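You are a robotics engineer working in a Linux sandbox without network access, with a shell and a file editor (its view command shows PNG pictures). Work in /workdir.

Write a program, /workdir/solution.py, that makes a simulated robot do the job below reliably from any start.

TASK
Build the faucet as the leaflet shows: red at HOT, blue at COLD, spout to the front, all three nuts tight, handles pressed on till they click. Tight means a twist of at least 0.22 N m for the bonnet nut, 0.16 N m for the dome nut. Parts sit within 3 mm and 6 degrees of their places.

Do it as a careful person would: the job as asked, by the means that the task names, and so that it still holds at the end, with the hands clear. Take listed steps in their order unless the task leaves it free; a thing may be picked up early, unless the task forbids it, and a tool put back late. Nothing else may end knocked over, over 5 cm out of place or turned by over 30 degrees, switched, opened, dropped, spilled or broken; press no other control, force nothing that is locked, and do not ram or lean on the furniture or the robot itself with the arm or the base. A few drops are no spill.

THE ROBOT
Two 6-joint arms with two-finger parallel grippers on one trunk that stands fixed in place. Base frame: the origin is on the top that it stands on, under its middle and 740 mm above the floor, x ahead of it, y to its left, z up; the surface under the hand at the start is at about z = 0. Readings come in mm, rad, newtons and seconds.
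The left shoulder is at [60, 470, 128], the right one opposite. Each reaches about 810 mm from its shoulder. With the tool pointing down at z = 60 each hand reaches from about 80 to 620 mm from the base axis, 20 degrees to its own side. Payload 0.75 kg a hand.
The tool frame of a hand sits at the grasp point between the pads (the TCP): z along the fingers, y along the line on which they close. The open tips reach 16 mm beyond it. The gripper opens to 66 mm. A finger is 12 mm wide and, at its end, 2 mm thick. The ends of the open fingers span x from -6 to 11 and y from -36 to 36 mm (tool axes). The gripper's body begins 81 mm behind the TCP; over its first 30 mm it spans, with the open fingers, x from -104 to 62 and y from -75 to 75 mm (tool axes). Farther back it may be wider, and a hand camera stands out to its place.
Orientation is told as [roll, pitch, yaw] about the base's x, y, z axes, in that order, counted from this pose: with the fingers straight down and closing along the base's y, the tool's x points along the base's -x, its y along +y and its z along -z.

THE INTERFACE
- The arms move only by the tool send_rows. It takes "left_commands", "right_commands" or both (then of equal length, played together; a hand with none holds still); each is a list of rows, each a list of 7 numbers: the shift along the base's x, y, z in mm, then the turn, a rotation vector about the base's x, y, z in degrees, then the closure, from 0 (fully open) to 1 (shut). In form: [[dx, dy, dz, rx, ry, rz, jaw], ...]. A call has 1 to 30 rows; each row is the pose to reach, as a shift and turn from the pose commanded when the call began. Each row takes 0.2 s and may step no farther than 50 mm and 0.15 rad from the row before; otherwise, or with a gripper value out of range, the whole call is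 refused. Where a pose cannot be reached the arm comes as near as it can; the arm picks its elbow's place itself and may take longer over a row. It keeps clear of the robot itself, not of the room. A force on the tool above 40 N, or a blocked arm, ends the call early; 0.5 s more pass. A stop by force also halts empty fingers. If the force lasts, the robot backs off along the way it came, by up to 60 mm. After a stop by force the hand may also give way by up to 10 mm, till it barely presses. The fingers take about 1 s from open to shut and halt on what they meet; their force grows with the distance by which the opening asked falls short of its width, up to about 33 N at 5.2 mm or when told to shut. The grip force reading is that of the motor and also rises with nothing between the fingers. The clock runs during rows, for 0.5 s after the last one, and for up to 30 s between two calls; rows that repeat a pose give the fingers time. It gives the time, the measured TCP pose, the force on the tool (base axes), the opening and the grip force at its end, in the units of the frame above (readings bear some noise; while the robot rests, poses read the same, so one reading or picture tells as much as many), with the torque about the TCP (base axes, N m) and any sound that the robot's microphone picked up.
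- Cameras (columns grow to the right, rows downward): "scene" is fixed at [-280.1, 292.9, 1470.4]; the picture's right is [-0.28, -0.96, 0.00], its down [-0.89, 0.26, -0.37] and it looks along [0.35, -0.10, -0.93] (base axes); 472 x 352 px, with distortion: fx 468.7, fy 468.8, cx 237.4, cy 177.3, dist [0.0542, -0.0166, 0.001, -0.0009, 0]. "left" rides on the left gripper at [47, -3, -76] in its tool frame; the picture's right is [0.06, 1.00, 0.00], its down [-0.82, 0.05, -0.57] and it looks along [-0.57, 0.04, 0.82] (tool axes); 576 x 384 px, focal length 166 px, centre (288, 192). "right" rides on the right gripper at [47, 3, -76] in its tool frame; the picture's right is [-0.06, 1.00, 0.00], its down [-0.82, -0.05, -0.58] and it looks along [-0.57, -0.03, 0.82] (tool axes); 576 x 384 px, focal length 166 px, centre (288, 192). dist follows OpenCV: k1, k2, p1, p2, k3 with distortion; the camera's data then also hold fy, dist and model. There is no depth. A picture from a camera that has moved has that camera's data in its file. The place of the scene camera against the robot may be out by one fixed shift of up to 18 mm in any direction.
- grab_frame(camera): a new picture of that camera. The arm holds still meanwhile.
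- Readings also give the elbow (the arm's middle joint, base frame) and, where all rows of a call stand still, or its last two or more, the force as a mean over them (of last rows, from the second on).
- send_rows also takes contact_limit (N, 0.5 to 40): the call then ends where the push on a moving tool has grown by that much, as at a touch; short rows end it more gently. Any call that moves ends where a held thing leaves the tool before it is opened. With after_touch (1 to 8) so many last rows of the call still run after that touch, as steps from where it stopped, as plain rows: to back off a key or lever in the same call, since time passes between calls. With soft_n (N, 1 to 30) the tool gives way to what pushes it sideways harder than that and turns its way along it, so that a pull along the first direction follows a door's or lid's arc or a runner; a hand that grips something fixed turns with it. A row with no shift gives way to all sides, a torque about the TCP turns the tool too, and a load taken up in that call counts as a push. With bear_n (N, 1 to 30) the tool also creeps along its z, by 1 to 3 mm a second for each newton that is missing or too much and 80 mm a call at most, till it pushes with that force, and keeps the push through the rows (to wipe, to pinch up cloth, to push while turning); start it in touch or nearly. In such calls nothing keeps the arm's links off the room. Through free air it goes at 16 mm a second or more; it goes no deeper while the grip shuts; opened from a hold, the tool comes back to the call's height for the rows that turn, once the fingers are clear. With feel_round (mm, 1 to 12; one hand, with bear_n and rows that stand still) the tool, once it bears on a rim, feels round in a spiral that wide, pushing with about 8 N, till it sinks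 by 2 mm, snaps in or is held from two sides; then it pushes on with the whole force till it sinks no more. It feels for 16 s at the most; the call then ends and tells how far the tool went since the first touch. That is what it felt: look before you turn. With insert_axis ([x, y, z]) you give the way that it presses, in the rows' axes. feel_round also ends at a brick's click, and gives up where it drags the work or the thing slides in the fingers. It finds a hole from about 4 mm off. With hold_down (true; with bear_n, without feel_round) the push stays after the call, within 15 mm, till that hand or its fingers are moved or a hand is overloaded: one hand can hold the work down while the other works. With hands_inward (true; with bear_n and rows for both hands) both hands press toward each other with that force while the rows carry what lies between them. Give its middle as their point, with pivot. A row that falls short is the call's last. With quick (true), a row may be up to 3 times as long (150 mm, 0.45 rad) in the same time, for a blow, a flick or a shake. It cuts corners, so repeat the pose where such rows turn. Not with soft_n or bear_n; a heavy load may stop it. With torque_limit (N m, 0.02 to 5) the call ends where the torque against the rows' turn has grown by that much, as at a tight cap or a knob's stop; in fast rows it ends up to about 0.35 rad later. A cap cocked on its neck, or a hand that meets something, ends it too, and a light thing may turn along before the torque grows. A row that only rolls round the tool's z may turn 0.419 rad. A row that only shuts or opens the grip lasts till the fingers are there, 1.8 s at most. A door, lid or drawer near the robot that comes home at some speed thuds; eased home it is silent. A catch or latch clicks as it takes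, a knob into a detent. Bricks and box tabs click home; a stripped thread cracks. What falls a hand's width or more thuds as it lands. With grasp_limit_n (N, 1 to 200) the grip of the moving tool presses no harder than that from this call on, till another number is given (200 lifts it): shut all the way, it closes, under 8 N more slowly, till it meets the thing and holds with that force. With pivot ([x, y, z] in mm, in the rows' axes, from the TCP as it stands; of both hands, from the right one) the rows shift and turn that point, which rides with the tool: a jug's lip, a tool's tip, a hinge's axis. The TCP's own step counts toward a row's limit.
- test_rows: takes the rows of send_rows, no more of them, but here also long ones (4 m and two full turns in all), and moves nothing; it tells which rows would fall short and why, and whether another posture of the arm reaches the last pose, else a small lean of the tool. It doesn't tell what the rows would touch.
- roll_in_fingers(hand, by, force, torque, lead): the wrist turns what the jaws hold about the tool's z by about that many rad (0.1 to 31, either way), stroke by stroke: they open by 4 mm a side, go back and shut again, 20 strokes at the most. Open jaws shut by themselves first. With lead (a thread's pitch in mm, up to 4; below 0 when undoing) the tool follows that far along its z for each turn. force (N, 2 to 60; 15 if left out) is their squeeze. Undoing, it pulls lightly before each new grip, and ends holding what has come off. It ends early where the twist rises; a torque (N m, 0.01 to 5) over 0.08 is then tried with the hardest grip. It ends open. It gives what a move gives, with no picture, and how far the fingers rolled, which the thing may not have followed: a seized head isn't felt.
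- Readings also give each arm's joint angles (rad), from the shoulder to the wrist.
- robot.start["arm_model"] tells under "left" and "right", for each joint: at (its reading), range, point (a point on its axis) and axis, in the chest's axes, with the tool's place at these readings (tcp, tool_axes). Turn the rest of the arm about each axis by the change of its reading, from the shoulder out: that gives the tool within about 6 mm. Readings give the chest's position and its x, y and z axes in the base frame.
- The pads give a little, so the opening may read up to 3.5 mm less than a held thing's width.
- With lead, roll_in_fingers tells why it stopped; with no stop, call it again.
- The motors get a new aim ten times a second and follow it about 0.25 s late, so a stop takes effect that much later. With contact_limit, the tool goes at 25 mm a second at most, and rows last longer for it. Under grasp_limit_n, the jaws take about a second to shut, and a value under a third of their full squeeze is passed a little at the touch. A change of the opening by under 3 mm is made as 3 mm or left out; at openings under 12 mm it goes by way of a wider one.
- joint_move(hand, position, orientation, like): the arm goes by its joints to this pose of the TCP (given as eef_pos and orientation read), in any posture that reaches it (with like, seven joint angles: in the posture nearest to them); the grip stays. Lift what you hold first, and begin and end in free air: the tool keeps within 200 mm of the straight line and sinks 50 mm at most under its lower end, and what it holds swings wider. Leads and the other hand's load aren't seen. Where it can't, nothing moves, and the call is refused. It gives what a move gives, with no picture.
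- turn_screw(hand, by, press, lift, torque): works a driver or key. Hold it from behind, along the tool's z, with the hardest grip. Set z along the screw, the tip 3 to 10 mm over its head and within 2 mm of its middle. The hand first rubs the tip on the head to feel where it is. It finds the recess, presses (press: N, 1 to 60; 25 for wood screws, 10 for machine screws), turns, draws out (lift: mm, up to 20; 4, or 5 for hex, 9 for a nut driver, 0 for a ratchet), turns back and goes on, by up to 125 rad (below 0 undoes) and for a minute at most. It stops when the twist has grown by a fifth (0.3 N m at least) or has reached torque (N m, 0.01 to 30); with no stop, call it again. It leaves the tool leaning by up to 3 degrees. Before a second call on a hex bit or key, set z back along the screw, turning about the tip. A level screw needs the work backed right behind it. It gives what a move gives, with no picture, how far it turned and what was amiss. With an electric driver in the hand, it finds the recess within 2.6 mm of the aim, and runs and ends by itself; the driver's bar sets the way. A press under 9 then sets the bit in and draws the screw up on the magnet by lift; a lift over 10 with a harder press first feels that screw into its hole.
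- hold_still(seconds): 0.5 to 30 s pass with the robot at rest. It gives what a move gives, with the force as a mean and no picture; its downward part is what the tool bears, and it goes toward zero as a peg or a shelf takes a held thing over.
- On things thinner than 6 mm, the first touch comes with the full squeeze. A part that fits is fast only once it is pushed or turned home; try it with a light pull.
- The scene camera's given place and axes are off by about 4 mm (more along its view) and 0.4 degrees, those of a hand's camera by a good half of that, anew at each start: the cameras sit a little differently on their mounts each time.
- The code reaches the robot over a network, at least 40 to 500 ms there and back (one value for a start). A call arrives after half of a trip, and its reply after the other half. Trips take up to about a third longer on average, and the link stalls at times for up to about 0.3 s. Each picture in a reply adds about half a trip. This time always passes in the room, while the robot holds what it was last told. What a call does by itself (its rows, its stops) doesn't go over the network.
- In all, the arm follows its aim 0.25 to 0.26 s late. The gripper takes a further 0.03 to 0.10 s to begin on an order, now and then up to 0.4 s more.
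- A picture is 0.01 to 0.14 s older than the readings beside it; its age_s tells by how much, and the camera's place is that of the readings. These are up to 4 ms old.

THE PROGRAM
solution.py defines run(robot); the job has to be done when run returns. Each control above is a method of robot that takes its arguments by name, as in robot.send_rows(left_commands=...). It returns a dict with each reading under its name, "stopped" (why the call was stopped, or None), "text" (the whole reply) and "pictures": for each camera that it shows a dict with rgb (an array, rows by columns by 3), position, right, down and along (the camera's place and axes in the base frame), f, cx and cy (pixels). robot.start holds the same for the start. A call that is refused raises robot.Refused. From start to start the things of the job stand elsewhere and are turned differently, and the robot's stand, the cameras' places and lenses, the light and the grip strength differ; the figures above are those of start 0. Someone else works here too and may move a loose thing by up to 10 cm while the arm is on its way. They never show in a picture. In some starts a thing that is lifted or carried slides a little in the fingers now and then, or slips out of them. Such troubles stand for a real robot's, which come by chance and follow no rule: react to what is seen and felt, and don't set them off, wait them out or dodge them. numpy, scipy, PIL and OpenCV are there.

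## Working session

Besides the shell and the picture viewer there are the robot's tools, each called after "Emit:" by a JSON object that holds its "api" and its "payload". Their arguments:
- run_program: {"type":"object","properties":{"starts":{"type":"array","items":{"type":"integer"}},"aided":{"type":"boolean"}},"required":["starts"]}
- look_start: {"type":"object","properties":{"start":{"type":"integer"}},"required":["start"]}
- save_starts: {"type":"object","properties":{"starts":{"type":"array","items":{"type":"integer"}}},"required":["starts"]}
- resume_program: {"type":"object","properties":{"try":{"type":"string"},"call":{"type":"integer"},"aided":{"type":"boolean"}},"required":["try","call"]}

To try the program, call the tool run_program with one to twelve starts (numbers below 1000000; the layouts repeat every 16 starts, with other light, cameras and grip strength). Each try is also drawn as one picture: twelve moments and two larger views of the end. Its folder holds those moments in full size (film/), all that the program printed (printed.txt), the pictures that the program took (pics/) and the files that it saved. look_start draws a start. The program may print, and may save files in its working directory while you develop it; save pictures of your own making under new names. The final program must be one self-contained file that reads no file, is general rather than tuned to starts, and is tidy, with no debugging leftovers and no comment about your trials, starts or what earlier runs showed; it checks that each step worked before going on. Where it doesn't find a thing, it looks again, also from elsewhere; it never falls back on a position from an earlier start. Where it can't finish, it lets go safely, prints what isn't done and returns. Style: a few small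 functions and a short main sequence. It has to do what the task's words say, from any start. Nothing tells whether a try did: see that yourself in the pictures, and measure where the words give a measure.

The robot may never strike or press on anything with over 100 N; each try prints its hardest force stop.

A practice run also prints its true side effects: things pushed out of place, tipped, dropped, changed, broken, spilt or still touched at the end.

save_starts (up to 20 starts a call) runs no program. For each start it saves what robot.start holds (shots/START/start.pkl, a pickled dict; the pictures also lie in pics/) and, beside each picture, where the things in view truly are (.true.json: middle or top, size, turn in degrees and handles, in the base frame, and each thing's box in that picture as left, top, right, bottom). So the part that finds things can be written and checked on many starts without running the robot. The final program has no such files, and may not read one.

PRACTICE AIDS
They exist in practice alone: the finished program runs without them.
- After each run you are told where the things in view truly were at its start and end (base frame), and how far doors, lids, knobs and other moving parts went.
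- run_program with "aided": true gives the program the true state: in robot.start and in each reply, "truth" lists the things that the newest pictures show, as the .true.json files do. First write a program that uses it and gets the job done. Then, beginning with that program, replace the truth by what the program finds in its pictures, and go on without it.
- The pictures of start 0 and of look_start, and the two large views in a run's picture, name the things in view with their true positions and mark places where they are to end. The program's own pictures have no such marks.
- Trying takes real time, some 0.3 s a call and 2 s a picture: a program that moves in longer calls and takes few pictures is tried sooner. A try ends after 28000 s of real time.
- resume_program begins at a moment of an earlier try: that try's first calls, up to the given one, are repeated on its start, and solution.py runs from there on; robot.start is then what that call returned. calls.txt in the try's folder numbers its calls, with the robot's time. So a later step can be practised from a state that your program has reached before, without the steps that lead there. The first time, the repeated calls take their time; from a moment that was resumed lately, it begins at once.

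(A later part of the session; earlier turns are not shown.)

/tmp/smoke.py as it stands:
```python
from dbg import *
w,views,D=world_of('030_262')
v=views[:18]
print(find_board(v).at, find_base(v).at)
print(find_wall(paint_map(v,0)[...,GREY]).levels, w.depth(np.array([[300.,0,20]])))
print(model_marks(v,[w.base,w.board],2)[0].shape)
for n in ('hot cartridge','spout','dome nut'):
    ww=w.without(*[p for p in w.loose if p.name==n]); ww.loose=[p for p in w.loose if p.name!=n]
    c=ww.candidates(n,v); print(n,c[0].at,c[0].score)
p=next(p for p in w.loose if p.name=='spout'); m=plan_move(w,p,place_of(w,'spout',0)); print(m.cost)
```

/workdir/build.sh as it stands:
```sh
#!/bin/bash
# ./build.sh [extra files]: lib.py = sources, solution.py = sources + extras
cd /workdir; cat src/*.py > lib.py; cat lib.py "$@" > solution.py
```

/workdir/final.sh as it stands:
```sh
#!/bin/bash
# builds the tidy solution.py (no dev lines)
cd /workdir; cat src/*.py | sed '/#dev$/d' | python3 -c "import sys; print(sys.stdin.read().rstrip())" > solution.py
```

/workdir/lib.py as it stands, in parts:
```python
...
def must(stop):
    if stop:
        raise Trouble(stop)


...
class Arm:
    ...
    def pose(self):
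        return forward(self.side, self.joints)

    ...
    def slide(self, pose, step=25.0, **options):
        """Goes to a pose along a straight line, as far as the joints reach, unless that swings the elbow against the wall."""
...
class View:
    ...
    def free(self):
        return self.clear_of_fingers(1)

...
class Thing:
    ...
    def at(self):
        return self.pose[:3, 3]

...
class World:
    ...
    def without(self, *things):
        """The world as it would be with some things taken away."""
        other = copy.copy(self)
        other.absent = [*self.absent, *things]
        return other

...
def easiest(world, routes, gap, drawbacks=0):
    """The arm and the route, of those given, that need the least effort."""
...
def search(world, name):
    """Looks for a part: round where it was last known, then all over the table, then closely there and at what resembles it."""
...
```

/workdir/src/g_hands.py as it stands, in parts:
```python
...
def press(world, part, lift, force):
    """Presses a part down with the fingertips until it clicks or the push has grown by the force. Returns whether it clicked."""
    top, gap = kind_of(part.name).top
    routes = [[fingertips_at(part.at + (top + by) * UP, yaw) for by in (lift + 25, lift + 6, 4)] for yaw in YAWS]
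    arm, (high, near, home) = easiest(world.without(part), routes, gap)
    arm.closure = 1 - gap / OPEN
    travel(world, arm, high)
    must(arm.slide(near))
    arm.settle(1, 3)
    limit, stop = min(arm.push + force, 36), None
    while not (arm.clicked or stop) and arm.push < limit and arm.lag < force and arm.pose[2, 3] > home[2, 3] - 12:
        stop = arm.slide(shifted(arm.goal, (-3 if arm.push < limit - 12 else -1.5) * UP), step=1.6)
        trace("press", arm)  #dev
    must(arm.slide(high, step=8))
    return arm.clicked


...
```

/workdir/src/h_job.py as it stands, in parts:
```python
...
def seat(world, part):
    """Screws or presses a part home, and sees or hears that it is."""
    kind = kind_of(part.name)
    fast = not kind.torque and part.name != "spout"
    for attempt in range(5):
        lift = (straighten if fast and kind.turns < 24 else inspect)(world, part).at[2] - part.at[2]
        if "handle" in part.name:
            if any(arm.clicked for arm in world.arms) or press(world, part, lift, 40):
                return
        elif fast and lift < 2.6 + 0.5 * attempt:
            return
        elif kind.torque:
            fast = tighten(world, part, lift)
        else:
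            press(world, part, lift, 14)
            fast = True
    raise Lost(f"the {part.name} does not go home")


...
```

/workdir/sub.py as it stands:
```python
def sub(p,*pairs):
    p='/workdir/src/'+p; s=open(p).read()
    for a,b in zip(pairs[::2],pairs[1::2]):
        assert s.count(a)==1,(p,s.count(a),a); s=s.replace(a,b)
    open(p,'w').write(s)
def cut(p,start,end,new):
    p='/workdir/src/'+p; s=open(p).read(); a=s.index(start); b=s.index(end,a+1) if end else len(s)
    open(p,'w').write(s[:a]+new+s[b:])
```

```bash
cd /workdir && sed -i 's/            press(world, part, lift, 14)/            press(world, part, lift, 14 + 6 * attempt)/' src/h_job.py && grep -n "press(world" src/*.py && ./build.sh rec.py r358.py
```

```text
src/g_hands.py:337:def press(world, part, lift, force):
src/h_job.py:83:            if any(arm.clicked for arm in world.arms) or press(world, part, lift, 40):
src/h_job.py:90:            press(world, part, lift, 14 + 6 * attempt)
```

Emit:
{"api": "resume_program", "payload": {"try": "035_start358", "call": 462, "aided": true}}

```text
start 358: the program ran to its end; ended at 983 s after 55 calls; force stops 0; side effects: none; picture: runs/038_start358/film.png
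truly, at the start (base frame, mm): faucet base middle [396.0, 167.0, 63.0], turned 75.0 degrees; hot cartridge middle [461.0, 406.0, 36.0], turned -142.0 degrees; bell cover middle [210.0, 148.0, 14.0], turned -140.0 degrees; cold cartridge middle [176.0, 330.0, 24.0], turned 126.0 degrees; bell cover middle [113.0, 46.0, 14.0], turned -121.0 degrees; bearing ring middle [255.0, 443.0, 22.0], turned -99.0 degrees; swivel spout middle [364.0, 502.0, 57.0], turned -99.0 degrees; bonnet nut middle [233.0, 47.0, 8.0], turned -86.0 degrees; hot handle middle [469.0, -187.0, 13.0], turned -48.0 degrees; bonnet nut middle [199.0, -175.0, 8.0], turned -66.0 degrees; cold handle middle [311.0, -94.0, 13.0], turned 176.0 degrees; dome nut middle [522.0, -94.0, 11.0], turned -127.0 degrees; small-parts cup middle [389.0, -380.0, 50.0], turned -92.0 degrees; mesh lid middle [409.0, -473.0, 13.0], turned -87.0 degrees; slotted lid middle [409.0, -563.0, 13.0], turned -88.0 degrees; cutlery cup middle [249.0, -380.0, 50.0], turned -88.0 degrees
truly, at the end (base frame, mm): faucet base middle [373.0, 183.0, 63.0], turned 78.0 degrees; hot cartridge middle [352.0, 83.0, 84.0], turned 162.0 degrees; bell cover middle [353.0, 83.0, 74.0], turned 144.0 degrees; cold cartridge middle [395.0, 282.0, 84.0], turned 52.0 degrees; bell cover middle [395.0, 281.0, 74.0], turned 60.0 degrees; swivel spout middle [463.0, 165.0, 113.0], turned 79.0 degrees; hot handle middle [469.0, -187.0, 13.0], turned -48.0 degrees; cold handle middle [311.0, -94.0, 13.0], turned 176.0 degrees; dome nut middle [522.0, -94.0, 11.0], turned -127.0 degrees; faucet leaflet middle [618.0, 176.0, 133.0], turned -89.0 degrees; small-parts cup middle [389.0, -380.0, 50.0], turned -92.0 degrees; cutlery cup middle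 [249.0, -380.0, 50.0], turned -88.0 degrees; mesh lid middle [409.0, -473.0, 13.0], turned -87.0 degrees; cutlery cup middle [389.0, -282.0, 50.0], turned -93.0 degrees; cutlery cup middle [249.0, -282.0, 50.0], turned -89.0 degrees; slotted lid middle [409.0, -563.0, 13.0], turned -88.0 degrees
1] miss [ 0.8 -0.5 10.4] F [-3.9  1.4 17.2] Tz 0.03 q6 2.67 gap 28.1
#76 press: [372.4 188.4 156.7] miss [ 0.9 -0.6 11.5] F [-2.3  2.2 20.3] Tz -0.01 q6 2.67 gap 28.1
#77 press: [372.3 188.5 156.4] miss [ 0.8 -0.5 12.7] F [-2.6  1.8 21. ] Tz 0.01 q6 2.67 gap 28.1
#78 press: [372.1 188.5 156.2] miss [ 0.6 -0.5 14. ] F [-3.6  3.6 21.7] Tz -0.01 q6 2.67 gap 28.1
#79 press: [372.2 188.4 155.8] miss [ 0.7 -0.6 15.1] F [-3.2  3.4 23.3] Tz 0.00 q6 2.67 gap 28.2
#82 base: base [373.9 188.4   1.7] tilt 0 yaw 77.8 score 0.74/0.70 true-seen [ -0.9  -5.4 -21.2] foot 0 tilt 0 yaw 78
#82 inspect: spout [374.  188.7  83.8] tilt 2 yaw -13.4 score 0.74/0.99 true-seen [ 0.6 -6.8 -1.5] foot 73 tilt 3 yaw 77
#85 press: [371.6 189.8 147.9] miss [0.1 0.7 1.1] F [0.2 0.1 3.1] Tz -0.02 q6 2.66 gap 27.8
#86 press: [372.4 188.8 144.2] miss [ 0.9 -0.2  0.4] F [ 1.1 -0.9  6. ] Tz -0.02 q6 2.67 gap 27.8
#87 press: [372.4 188.9 143.5] miss [ 0.9 -0.2  2.7] F [ 0.8 -0.7  5.6] Tz -0.01 q6 2.67 gap 27.8
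#88 press: [372.1 188.7 139.4] miss [ 0.6 -0.3  1.5] F [ 0.3 -0.5  3.2] Tz 0.00 q6 2.67 gap 27.8
#89 press: [371.4 189.  135. ] miss [-0.  -0.1  0.1] F [ 1.7 -1.7  3.5] Tz -0.04 q6 2.67 gap 27.8
#90 press: [371.3 189.2 131.6] miss [-0.2  0.1 -0.2] F [ 1.8 -0.7  4.6] Tz -0.01 q6 2.67 gap 27.7
#91 press: [371.4 188.8 130.4] miss [-0.1 -0.3  1.5] F [ 1.4 -0.3  9.9] Tz -0.08 q6 2.67 gap 27.5
#92 press: [371.3 188.8 130.2] miss [-0.2 -0.2  4.4] F [ 1.   0.5 13.5] Tz -0.04 q6 2.67 gap 27.5
#93 press: [371.2 188.9 129.9] miss [-0.2 -0.2  7.1] F [-0.5  1.3 15.2] Tz 0.01 q6 2.67 gap 27.5
#94 press: [371.3 188.8 129.9] miss [-0.2 -0.3 10.1] F [-1.   1.7 19.8] Tz -0.04 q6 2.67 gap 27.5
#95 press: [371.3 188.7 129.7] miss [-0.2 -0.3 11.4] F [-1.5  1.9 22.3] Tz -0.05 q6 2.67 gap 27.5
#96 press: [371.2 188.7 129.6] miss [-0.3 -0.4 12.8] F [-5.2  5.  21.8] Tz -0.01 q6 2.67 gap 27.5
#97 press: [371.1 188.7 129.7] miss [-0.4 -0.4 14.4] F [-6.6  4.7 22.5] Tz -0.01 q6 2.67 gap 27.5
#98 press: [371.2 188.7 129.6] miss [-0.3 -0.4 15.8] F [-6.3  4.7 23.8] Tz -0.06 q6 2.66 gap 27.5
#99 press: [371.2 188.6 129.6] miss [-0.3 -0.5 17.3] F [-7.1  5.5 29. ] Tz -0.02 q6 2.66 gap 27.5
#100 press: [371.2 188.6 129.5] miss [-0.3 -0.5 18.7] F [-7.5  6.3 30. ] Tz -0.03 q6 2.66 gap 27.5
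#103 base: base [373.8 187.9   1.5] tilt 0 yaw 77.8 score 0.71/0.80 true-seen [ -0.8  -4.9 -21. ] foot 0 tilt 0 yaw 78
#103 inspect: spout [374.1 188.5  71.6] tilt 2 yaw -11.4 score 0.69/0.97 true-seen [-1.4 -6.1 -0.6] foot 63 tilt 2 yaw 79
```

```bash
cd /workdir && cat > /tmp/ed.py <<'EOF'
import sys; sys.path.insert(0,'/workdir')
from sub import *
sub('g_hands.py',
'''    """Presses a part down with the fingertips until it clicks or the push has grown by the force. Returns whether it clicked."""
''','''    """Presses a part down with the fingertips until it clicks or the push has grown by the force. Returns whether it clicked.

    The spout's weight cocks its hub on the post; a fingertip on the rear of the rim rights it."""
''',
'''    arm, (high, near, home) = easiest(world.without(part), routes, gap)
''','''    across = np.array([abs(route[0][:3, 0] @ part.pose[:3, 0]) for route in routes]) * (part.name == "spout")
    arm, (high, near, home) = easiest(world.without(part), routes, gap, 3 * across)
''')
EOF
./py /tmp/ed.py && ./build.sh rec.py r358.py; for r in runs/03[034]*/; do python3 - $r <<'EOF'
import sys,re,os
p=sys.argv[1]+'trace.txt'
if os.path.exists(p):
  L=open(p).read().split('\n'); on=False; rows=[]
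  for l in L:
    if 'inspect: spout' in l and not rows:
        m=re.search(r'spout \[(.*?)\] tilt (\d+) yaw ([-\d.]+)',l); at=[float(x) for x in m.group(1).split()]; yaw=float(m.group(3)); on=True
    elif on and ' press:' in l:
        g=[[float(x) for x in s.split()] for s in re.findall(r'\[(.*?)\]',l)]; rows.append(g)
    elif rows and ' press:' not in l and l.startswith('#') and '!!' not in l: break
  if rows and at[2]>76:
    import math
    p0,m0,_=rows[0]; d=(p0[0]-m0[0]-at[0],p0[1]-m0[1]-at[1]); a=(math.degrees(math.atan2(d[1],d[0]))-yaw)%180
    zend=rows[-1][0][2]
    print(sys.argv[1][5:-1],'lift %.0f'%(at[2]-70),'tool x vs pipe %.0f'%min(a,180-a),'max F while high %.0f'%max(r[2][2] for r in rows if r[0][2]>zend+3))
EOF
done
```

```text
030_start260 lift 25 tool x vs pipe 9 max F while high 8
030_start265 lift 25 tool x vs pipe 4 max F while high 8
030_start271 lift 19 tool x vs pipe 6 max F while high 7
030_start278 lift 20 tool x vs pipe 17 max F while high 8
030_start303 lift 22 tool x vs pipe 9 max F while high 8
033_start322 lift 14 tool x vs pipe 20 max F while high 6
034_start339 lift 25 tool x vs pipe 2 max F while high 8
034_start340 lift 19 tool x vs pipe 6 max F while high 7
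034_start341 lift 28 tool x vs pipe 8 max F while high 10
034_start343 lift 8 tool x vs pipe 4 max F while high 5
034_start344 lift 25 tool x vs pipe 4 max F while high 8
034_start345 lift 25 tool x vs pipe 4 max F while high 8
034_start351 lift 12 tool x vs pipe 0 max F while high 6
```

Emit:
{"api": "resume_program", "payload": {"try": "035_start358", "call": 462, "aided": true}}

```text
start 358: the program ran to its end; ended at 956 s after 37 calls; force stops 0; side effects: none; picture: runs/039_start358/film.png
truly, at the start (base frame, mm): faucet base middle [396.0, 167.0, 63.0], turned 75.0 degrees; hot cartridge middle [461.0, 406.0, 36.0], turned -142.0 degrees; bell cover middle [210.0, 148.0, 14.0], turned -140.0 degrees; cold cartridge middle [176.0, 330.0, 24.0], turned 126.0 degrees; bell cover middle [113.0, 46.0, 14.0], turned -121.0 degrees; bearing ring middle [255.0, 443.0, 22.0], turned -99.0 degrees; swivel spout middle [364.0, 502.0, 57.0], turned -99.0 degrees; bonnet nut middle [233.0, 47.0, 8.0], turned -86.0 degrees; hot handle middle [469.0, -187.0, 13.0], turned -48.0 degrees; bonnet nut middle [199.0, -175.0, 8.0], turned -66.0 degrees; cold handle middle [311.0, -94.0, 13.0], turned 176.0 degrees; dome nut middle [522.0, -94.0, 11.0], turned -127.0 degrees; small-parts cup middle [389.0, -380.0, 50.0], turned -92.0 degrees; mesh lid middle [409.0, -473.0, 13.0], turned -87.0 degrees; slotted lid middle [409.0, -563.0, 13.0], turned -88.0 degrees; cutlery cup middle [249.0, -380.0, 50.0], turned -88.0 degrees
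truly, at the end (base frame, mm): faucet base middle [373.0, 183.0, 63.0], turned 78.0 degrees; hot cartridge middle [352.0, 83.0, 84.0], turned 162.0 degrees; bell cover middle [352.0, 83.0, 74.0], turned 144.0 degrees; cold cartridge middle [395.0, 282.0, 84.0], turned 52.0 degrees; bell cover middle [395.0, 281.0, 74.0], turned 60.0 degrees; swivel spout middle [463.0, 165.0, 113.0], turned 79.0 degrees; hot handle middle [469.0, -187.0, 13.0], turned -48.0 degrees; cold handle middle [311.0, -94.0, 13.0], turned 176.0 degrees; dome nut middle [522.0, -94.0, 11.0], turned -127.0 degrees; faucet leaflet middle [618.0, 176.0, 133.0], turned -89.0 degrees; small-parts cup middle [389.0, -380.0, 50.0], turned -92.0 degrees; cutlery cup middle [249.0, -380.0, 50.0], turned -88.0 degrees; mesh lid middle [409.0, -473.0, 13.0], turned -87.0 degrees; cutlery cup middle [389.0, -282.0, 50.0], turned -93.0 degrees; cutlery cup middle [249.0, -282.0, 50.0], turned -89.0 degrees; slotted lid middle [409.0, -563.0, 13.0], turned -88.0 degrees
Tz -0.07 q6 1.09 gap 27.9
#60 press: [373.4 185.7 159.2] miss [ 0.3 -0.   3. ] F [ 3.2 -1.4  9.9] Tz -0.05 q6 1.09 gap 28.1
#61 press: [372.4 185.2 156.5] miss [-0.7 -0.5  1.8] F [ 2.5 -3.2  7.7] Tz -0.02 q6 1.09 gap 28.1
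#62 press: [372.4 185.2 156. ] miss [-0.7 -0.6  2.8] F [ 0.5 -1.9  7.3] Tz 0.00 q6 1.09 gap 28.1
#63 press: [372.4 185.1 155.8] miss [-0.7 -0.6  4.1] F [-2.1  0.7  7.2] Tz -0.03 q6 1.09 gap 28.2
#64 press: [372.2 185.4 154.2] miss [-0.9 -0.3  4. ] F [-1.5  1.1  7.7] Tz -0.04 q6 1.10 gap 28.1
#65 press: [372.2 185.3 154.1] miss [-0.9 -0.4  5.4] F [-1.7  0.4  9.4] Tz -0.03 q6 1.10 gap 28.2
#66 press: [372.  185.2 152.7] miss [-1.1 -0.5  5.5] F [ 0.2 -0.5  8. ] Tz -0.07 q6 1.09 gap 28.2
#67 press: [372.2 185.1 151.6] miss [-1.  -0.6  5.8] F [-1.7  1.3  9.4] Tz -0.02 q6 1.09 gap 28.3
#68 press: [373.  186.1 147.7] miss [-0.2  0.3  3.5] F [ 0. -1.  6.] Tz 0.04 q6 1.09 gap 28.1
#69 press: [372.9 186.2 146.3] miss [-0.3  0.5  3.6] F [-0.1  0.1  6.8] Tz 0.00 q6 1.09 gap 28.1
#70 press: [373.1 186.4 143. ] miss [-0.   0.7  1.7] F [ 0.6 -1.1  4.6] Tz -0.05 q6 1.09 gap 27.8
#71 press: [373.2 186.4 142.8] miss [0.1 0.7 3. ] F [-0.2 -0.7  4.8] Tz -0.05 q6 1.09 gap 27.9
#72 press: [373.1 186.1 141.3] miss [-0.   0.4  3.1] F [ 1.3 -1.1  4.2] Tz -0.05 q6 1.09 gap 27.8
#73 press: [372.8 186.4 139.6] miss [-0.4  0.7  2.9] F [ 1.5 -1.6  4.4] Tz -0.02 q6 1.09 gap 27.8
#74 press: [372.7 186.2 136.3] miss [-0.5  0.5  1.1] F [-0.5  0.2  2. ] Tz 0.01 q6 1.09 gap 27.8
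#75 press: [372.8 186.1 136.1] miss [-0.3  0.4  2.4] F [-1.4  0.3  3.5] Tz -0.04 q6 1.09 gap 27.9
#76 press: [373.1 185.9 135. ] miss [-0.   0.1  2.7] F [ 1.3 -0.9  3.7] Tz -0.01 q6 1.09 gap 27.8
#77 press: [373.2 185.9 134.7] miss [0.1 0.1 3.9] F [-0.7 -0.1  5.5] Tz -0.04 q6 1.09 gap 27.9
#78 press: [373.2 186.  131.9] miss [0.  0.2 2.7] F [ 0.5 -1.4  3.9] Tz -0.04 q6 1.09 gap 27.8
#79 press: [373.2 186.1 131.2] miss [0.  0.3 3.4] F [ 1.2 -0.4  5.5] Tz -0.03 q6 1.09 gap 27.9
#80 press: [373.  185.9 130.6] miss [-0.1  0.1  4.4] F [ 1.8 -1.1 10. ] Tz -0.05 q6 1.09 gap 28.1
#81 press: [372.6 185.6 130.1] miss [-0.5 -0.2  5.4] F [ 1.8 -2.1 12.5] Tz -0.03 q6 1.09 gap 28.3
#82 press: [372.6 185.5 130. ] miss [-0.5 -0.3  6.8] F [ 0.8 -1.8 14.6] Tz -0.06 q6 1.09 gap 28.4
#85 base: base [373.6 187.9   1.5] tilt 0 yaw 77.9 score 0.72/0.79 true-seen [ -0.6  -4.9 -21. ] foot 0 tilt 0 yaw 78
#85 inspect: spout [373.9 188.4  70.3] tilt 2 yaw -11.1 score 0.68/0.97 true-seen [-0.3 -7.1 -1.5] foot 63 tilt 2 yaw 79
```

```bash
cd /workdir && cat > /tmp/ed.py <<'EOF'
import sys; sys.path.insert(0,'/workdir')
from sub import *
sub('g_hands.py',
'''    must(arm.slide(high, step=8))
    return arm.clicked
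''','''    if arm.pose[2, 3] > home[2, 3] and not arm.clicked:
        arm.setbacks.append(high)
    must(arm.slide(high, step=8))
    return arm.clicked
''')
EOF
./py /tmp/ed.py && ./build.sh rec.py r358.py; for r in runs/034*/; do python3 - $r <<'EOF'
import sys,re
L=open(sys.argv[1]+'trace.txt').read().split('\n'); out=[]; name=None; free=[]; w=[]
def flush():
    if w: out.append(f"{name[:4]} free {sorted(free)[len(free)//2] if free else float('nan'):.2f} final {w[-1]:.2f}")
for l in L:
    if ' move: ' in l:
        flush(); name=l.split('move: ')[1]; free=[]; w=[]
    m=re.search(r'Tz ([-\d.]+)',l)
    if ' stroke: ' in l and abs(float(m.group(1)))<0.2: free.append(abs(float(m.group(1))))
    if ' wind: ' in l: w.append(abs(float(m.group(1))))
flush(); print(sys.argv[1][5:-1],' | '.join(out))
EOF
done
```

```text
034_start337 bonn free 0.08 final 0.33 | bonn free 0.07 final 0.37 | dome free 0.04 final 0.29
034_start339 bonn free 0.04 final 0.33 | bonn free 0.06 final 0.37 | dome free 0.05 final 0.29
034_start340 bonn free 0.10 final 0.37 | bonn free 0.05 final 0.36 | dome free 0.06 final 0.30
034_start341 bonn free 0.04 final 0.40 | bonn free 0.04 final 0.36 | dome free 0.06 final 0.29
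034_start343 bonn free 0.06 final 0.36 | bonn free 0.03 final 0.33 | dome free 0.05 final 0.28
034_start344 bonn free 0.05 final 0.33 | bonn free 0.06 final 0.36 | dome free 0.04 final 0.29
034_start345 bonn free 0.08 final 0.37 | bonn free 0.05 final 0.35 | dome free 0.08 final 0.27
034_start347 bonn free 0.05 final 0.33 | bonn free 0.04 final 0.33 | dome free 0.04 final 0.29
034_start348 bonn free 0.02 final 0.35 | bonn free 0.01 final 0.36 | dome free 0.06 final 0.27
034_start349 bonn free 0.03 final 0.34 | bonn free 0.03 final 0.37 | dome free 0.04 final 0.27
034_start350 bonn free 0.03 final 0.33 | bonn free 0.07 final 0.44 | dome free 0.07 final 0.27
034_start351 bonn free 0.04 final 0.34 | bonn free 0.07 final 0.33 | dome free 0.05 final 0.29
```

Emit:
{"api": "resume_program", "payload": {"try": "035_start358", "call": 462, "aided": true}}

```text
start 358: the program ran to its end; ended at 956 s after 37 calls; force stops 0; side effects: none; picture: runs/040_start358/film.png
truly, at the start (base frame, mm): faucet base middle [396.0, 167.0, 63.0], turned 75.0 degrees; hot cartridge middle [461.0, 406.0, 36.0], turned -142.0 degrees; bell cover middle [210.0, 148.0, 14.0], turned -140.0 degrees; cold cartridge middle [176.0, 330.0, 24.0], turned 126.0 degrees; bell cover middle [113.0, 46.0, 14.0], turned -121.0 degrees; bearing ring middle [255.0, 443.0, 22.0], turned -99.0 degrees; swivel spout middle [364.0, 502.0, 57.0], turned -99.0 degrees; bonnet nut middle [233.0, 47.0, 8.0], turned -86.0 degrees; hot handle middle [469.0, -187.0, 13.0], turned -48.0 degrees; bonnet nut middle [199.0, -175.0, 8.0], turned -66.0 degrees; cold handle middle [311.0, -94.0, 13.0], turned 176.0 degrees; dome nut middle [522.0, -94.0, 11.0], turned -127.0 degrees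; small-parts cup middle [389.0, -380.0, 50.0], turned -92.0 degrees; mesh lid middle [409.0, -473.0, 13.0], turned -87.0 degrees; slotted lid middle [409.0, -563.0, 13.0], turned -88.0 degrees; cutlery cup middle [249.0, -380.0, 50.0], turned -88.0 degrees
truly, at the end (base frame, mm): faucet base middle [373.0, 183.0, 63.0], turned 78.0 degrees; hot cartridge middle [352.0, 83.0, 84.0], turned 162.0 degrees; bell cover middle [352.0, 83.0, 74.0], turned 144.0 degrees; cold cartridge middle [395.0, 282.0, 84.0], turned 52.0 degrees; bell cover middle [395.0, 281.0, 74.0], turned 60.0 degrees; bearing ring middle [373.0, 183.0, 68.0], turned 116.0 degrees; swivel spout middle [463.0, 165.0, 113.0], turned 79.0 degrees; hot handle middle [469.0, -187.0, 13.0], turned -48.0 degrees; cold handle middle [311.0, -94.0, 13.0], turned 176.0 degrees; dome nut middle [522.0, -94.0, 11.0], turned -127.0 degrees; faucet leaflet middle [618.0, 176.0, 133.0], turned -89.0 degrees; small-parts cup middle [389.0, -380.0, 50.0], turned -92.0 degrees; cutlery cup middle [249.0, -380.0, 50.0], turned -88.0 degrees; mesh lid middle [409.0, -473.0, 13.0], turned -87.0 degrees; cutlery cup middle [389.0, -282.0, 50.0], turned -93.0 degrees; cutlery cup middle [249.0, -282.0, 50.0], turned -89.0 degrees
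 Tz -0.06 q6 1.09 gap 27.8
#60 press: [373.9 185.7 160.1] miss [ 0.7 -0.   2.1] F [ 6.1 -4.4  0.6] Tz -0.03 q6 1.09 gap 27.8
#61 press: [373.  184.9 160.5] miss [-0.2 -0.8  5.5] F [ 6.6 -5.4  1.2] Tz -0.04 q6 1.09 gap 27.7
#62 press: [372.8 184.8 160.1] miss [-0.4 -0.9  6.6] F [-1.7  1.7  7.8] Tz -0.09 q6 1.09 gap 27.9
#63 press: [372.9 184.7 159.8] miss [-0.3 -1.   7.8] F [-1.2 -0.1  9.5] Tz -0.06 q6 1.09 gap 28.1
#64 press: [372.3 184.7 157.7] miss [-0.9 -1.   7.2] F [-1.   0.1 10.5] Tz -0.03 q6 1.09 gap 28.2
#65 press: [372.1 184.6 157.3] miss [-1.  -1.1  8.3] F [-1.9  0.6 11.8] Tz -0.03 q6 1.09 gap 28.3
#66 press: [371.2 184.5 153.9] miss [-2.  -1.2  6.4] F [-0.3 -0.5  8.2] Tz -0.06 q6 1.09 gap 28.1
#67 press: [371.3 184.2 153.1] miss [-1.8 -1.5  7.1] F [-3.   1.2 10.2] Tz 0.01 q6 1.09 gap 28.4
#68 press: [372.  183.8 148.2] miss [-1.1 -1.8  3.7] F [-0.2 -0.4  6.6] Tz -0.02 q6 1.09 gap 27.9
#69 press: [372.  183.7 147.3] miss [-1.2 -1.9  4.3] F [-0.1  0.1  7. ] Tz -0.03 q6 1.09 gap 28.1
#70 press: [372.1 184.2 146. ] miss [-1.1 -1.4  4.5] F [-0.1 -1.4  5.7] Tz 0.00 q6 1.09 gap 28.1
#71 press: [373.6 185.7 142.1] miss [0.4 0.1 2.1] F [-1.2 -0.5  2.9] Tz 0.01 q6 1.10 gap 27.8
#72 press: [373.4 185.9 139.9] miss [0.2 0.2 1.3] F [ 0.2 -0.7  3.6] Tz -0.03 q6 1.09 gap 27.9
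#73 press: [373.4 185.8 139.8] miss [0.2 0.1 2.7] F [ 1.3 -1.1  3.6] Tz -0.02 q6 1.09 gap 27.8
#74 press: [373.5 185.6 138.8] miss [ 0.4 -0.1  3.3] F [ 0.9 -1.   4.9] Tz 0.00 q6 1.09 gap 27.8
#75 press: [373.4 185.8 136.9] miss [0.2 0.2 2.9] F [ 0.4 -1.8  3.8] Tz -0.02 q6 1.09 gap 27.8
#76 press: [373.5 185.8 136.7] miss [0.3 0.1 4.2] F [-0.4  0.8  5.4] Tz -0.01 q6 1.09 gap 27.9
#77 press: [373.5 185.5 133.4] miss [ 0.4 -0.2  2.4] F [ 0.6 -0.6  2.4] Tz -0.04 q6 1.09 gap 27.8
#78 press: [373.4 185.6 133.1] miss [ 0.3 -0.1  3.6] F [ 1.  -0.8  2.9] Tz 0.00 q6 1.09 gap 27.8
#79 press: [373.5 185.6 131.1] miss [ 0.3 -0.1  3.1] F [ 1.5 -0.5  5.6] Tz -0.03 q6 1.10 gap 27.8
#80 press: [373.2 185.2 130.6] miss [ 0.  -0.5  4.1] F [ 2.6 -2.4  9.8] Tz -0.05 q6 1.09 gap 28.2
#81 press: [373.2 185.1 130.3] miss [-0.  -0.5  5.3] F [ 1.4 -1.7 12. ] Tz -0.03 q6 1.09 gap 28.3
#82 press: [373.1 185.1 130.2] miss [-0.  -0.5  6.7] F [ 0.9  0.2 13.8] Tz -0.09 q6 1.09 gap 28.4
#85 base: base [373.9 188.    1.5] tilt 0 yaw 77.9 score 0.71/0.80 true-seen [ -0.9  -5.  -21. ] foot 0 tilt 0 yaw 78
#85 inspect: spout [374.1 188.6  70.4] tilt 1 yaw -10.9 score 0.69/0.97 true-seen [-0.7 -7.4 -1.2] foot 63 tilt 2 yaw 79
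```

```bash
cd /workdir && ./build.sh rec.py && timeout 500 ./py /tmp/smoke.py 2>&1 | tail -3; ./final.sh; awk 'length>130{print FILENAME": "FNR}' solution.py; grep -n -i -E "trace|#dev|truth|open\(|pickle" solution.py; python3 -m py_compile solution.py && cp -r src bak/src15 && cp solution.py bak/final3.py; diff bak/final2.py bak/final3.py
```

```text
spout [454.4 493.4  11.6] (np.float64(0.7047942860200035), np.float64(0.8547997752341369))
dome nut [524.9 -88.8  -0. ] (np.float64(0.7808214072685233), np.float64(0.9202781529048204))
5.698249396511545
2154c2154,2156
<     """Presses a part down with the fingertips until it clicks or the push has grown by the force. Returns whether it clicked."""
---
>     """Presses a part down with the fingertips until it clicks or the push has grown by the force. Returns whether it clicked.
> 
>     The spout's weight cocks its hub on the post; a fingertip on the rear of the rim rights it."""
2157c2159,2160
<     arm, (high, near, home) = easiest(world.without(part), routes, gap)
---
>     across = np.array([abs(route[0][:3, 0] @ part.pose[:3, 0]) for route in routes]) * (part.name == "spout")
>     arm, (high, near, home) = easiest(world.without(part), routes, gap, 3 * across)
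2164a2168,2169
>     if arm.pose[2, 3] > home[2, 3] and not arm.clicked:
>         arm.setbacks.append(high)
2271c2276
<             press(world, part, lift, 14)
---
>             press(world, part, lift, 14 + 6 * attempt)
```

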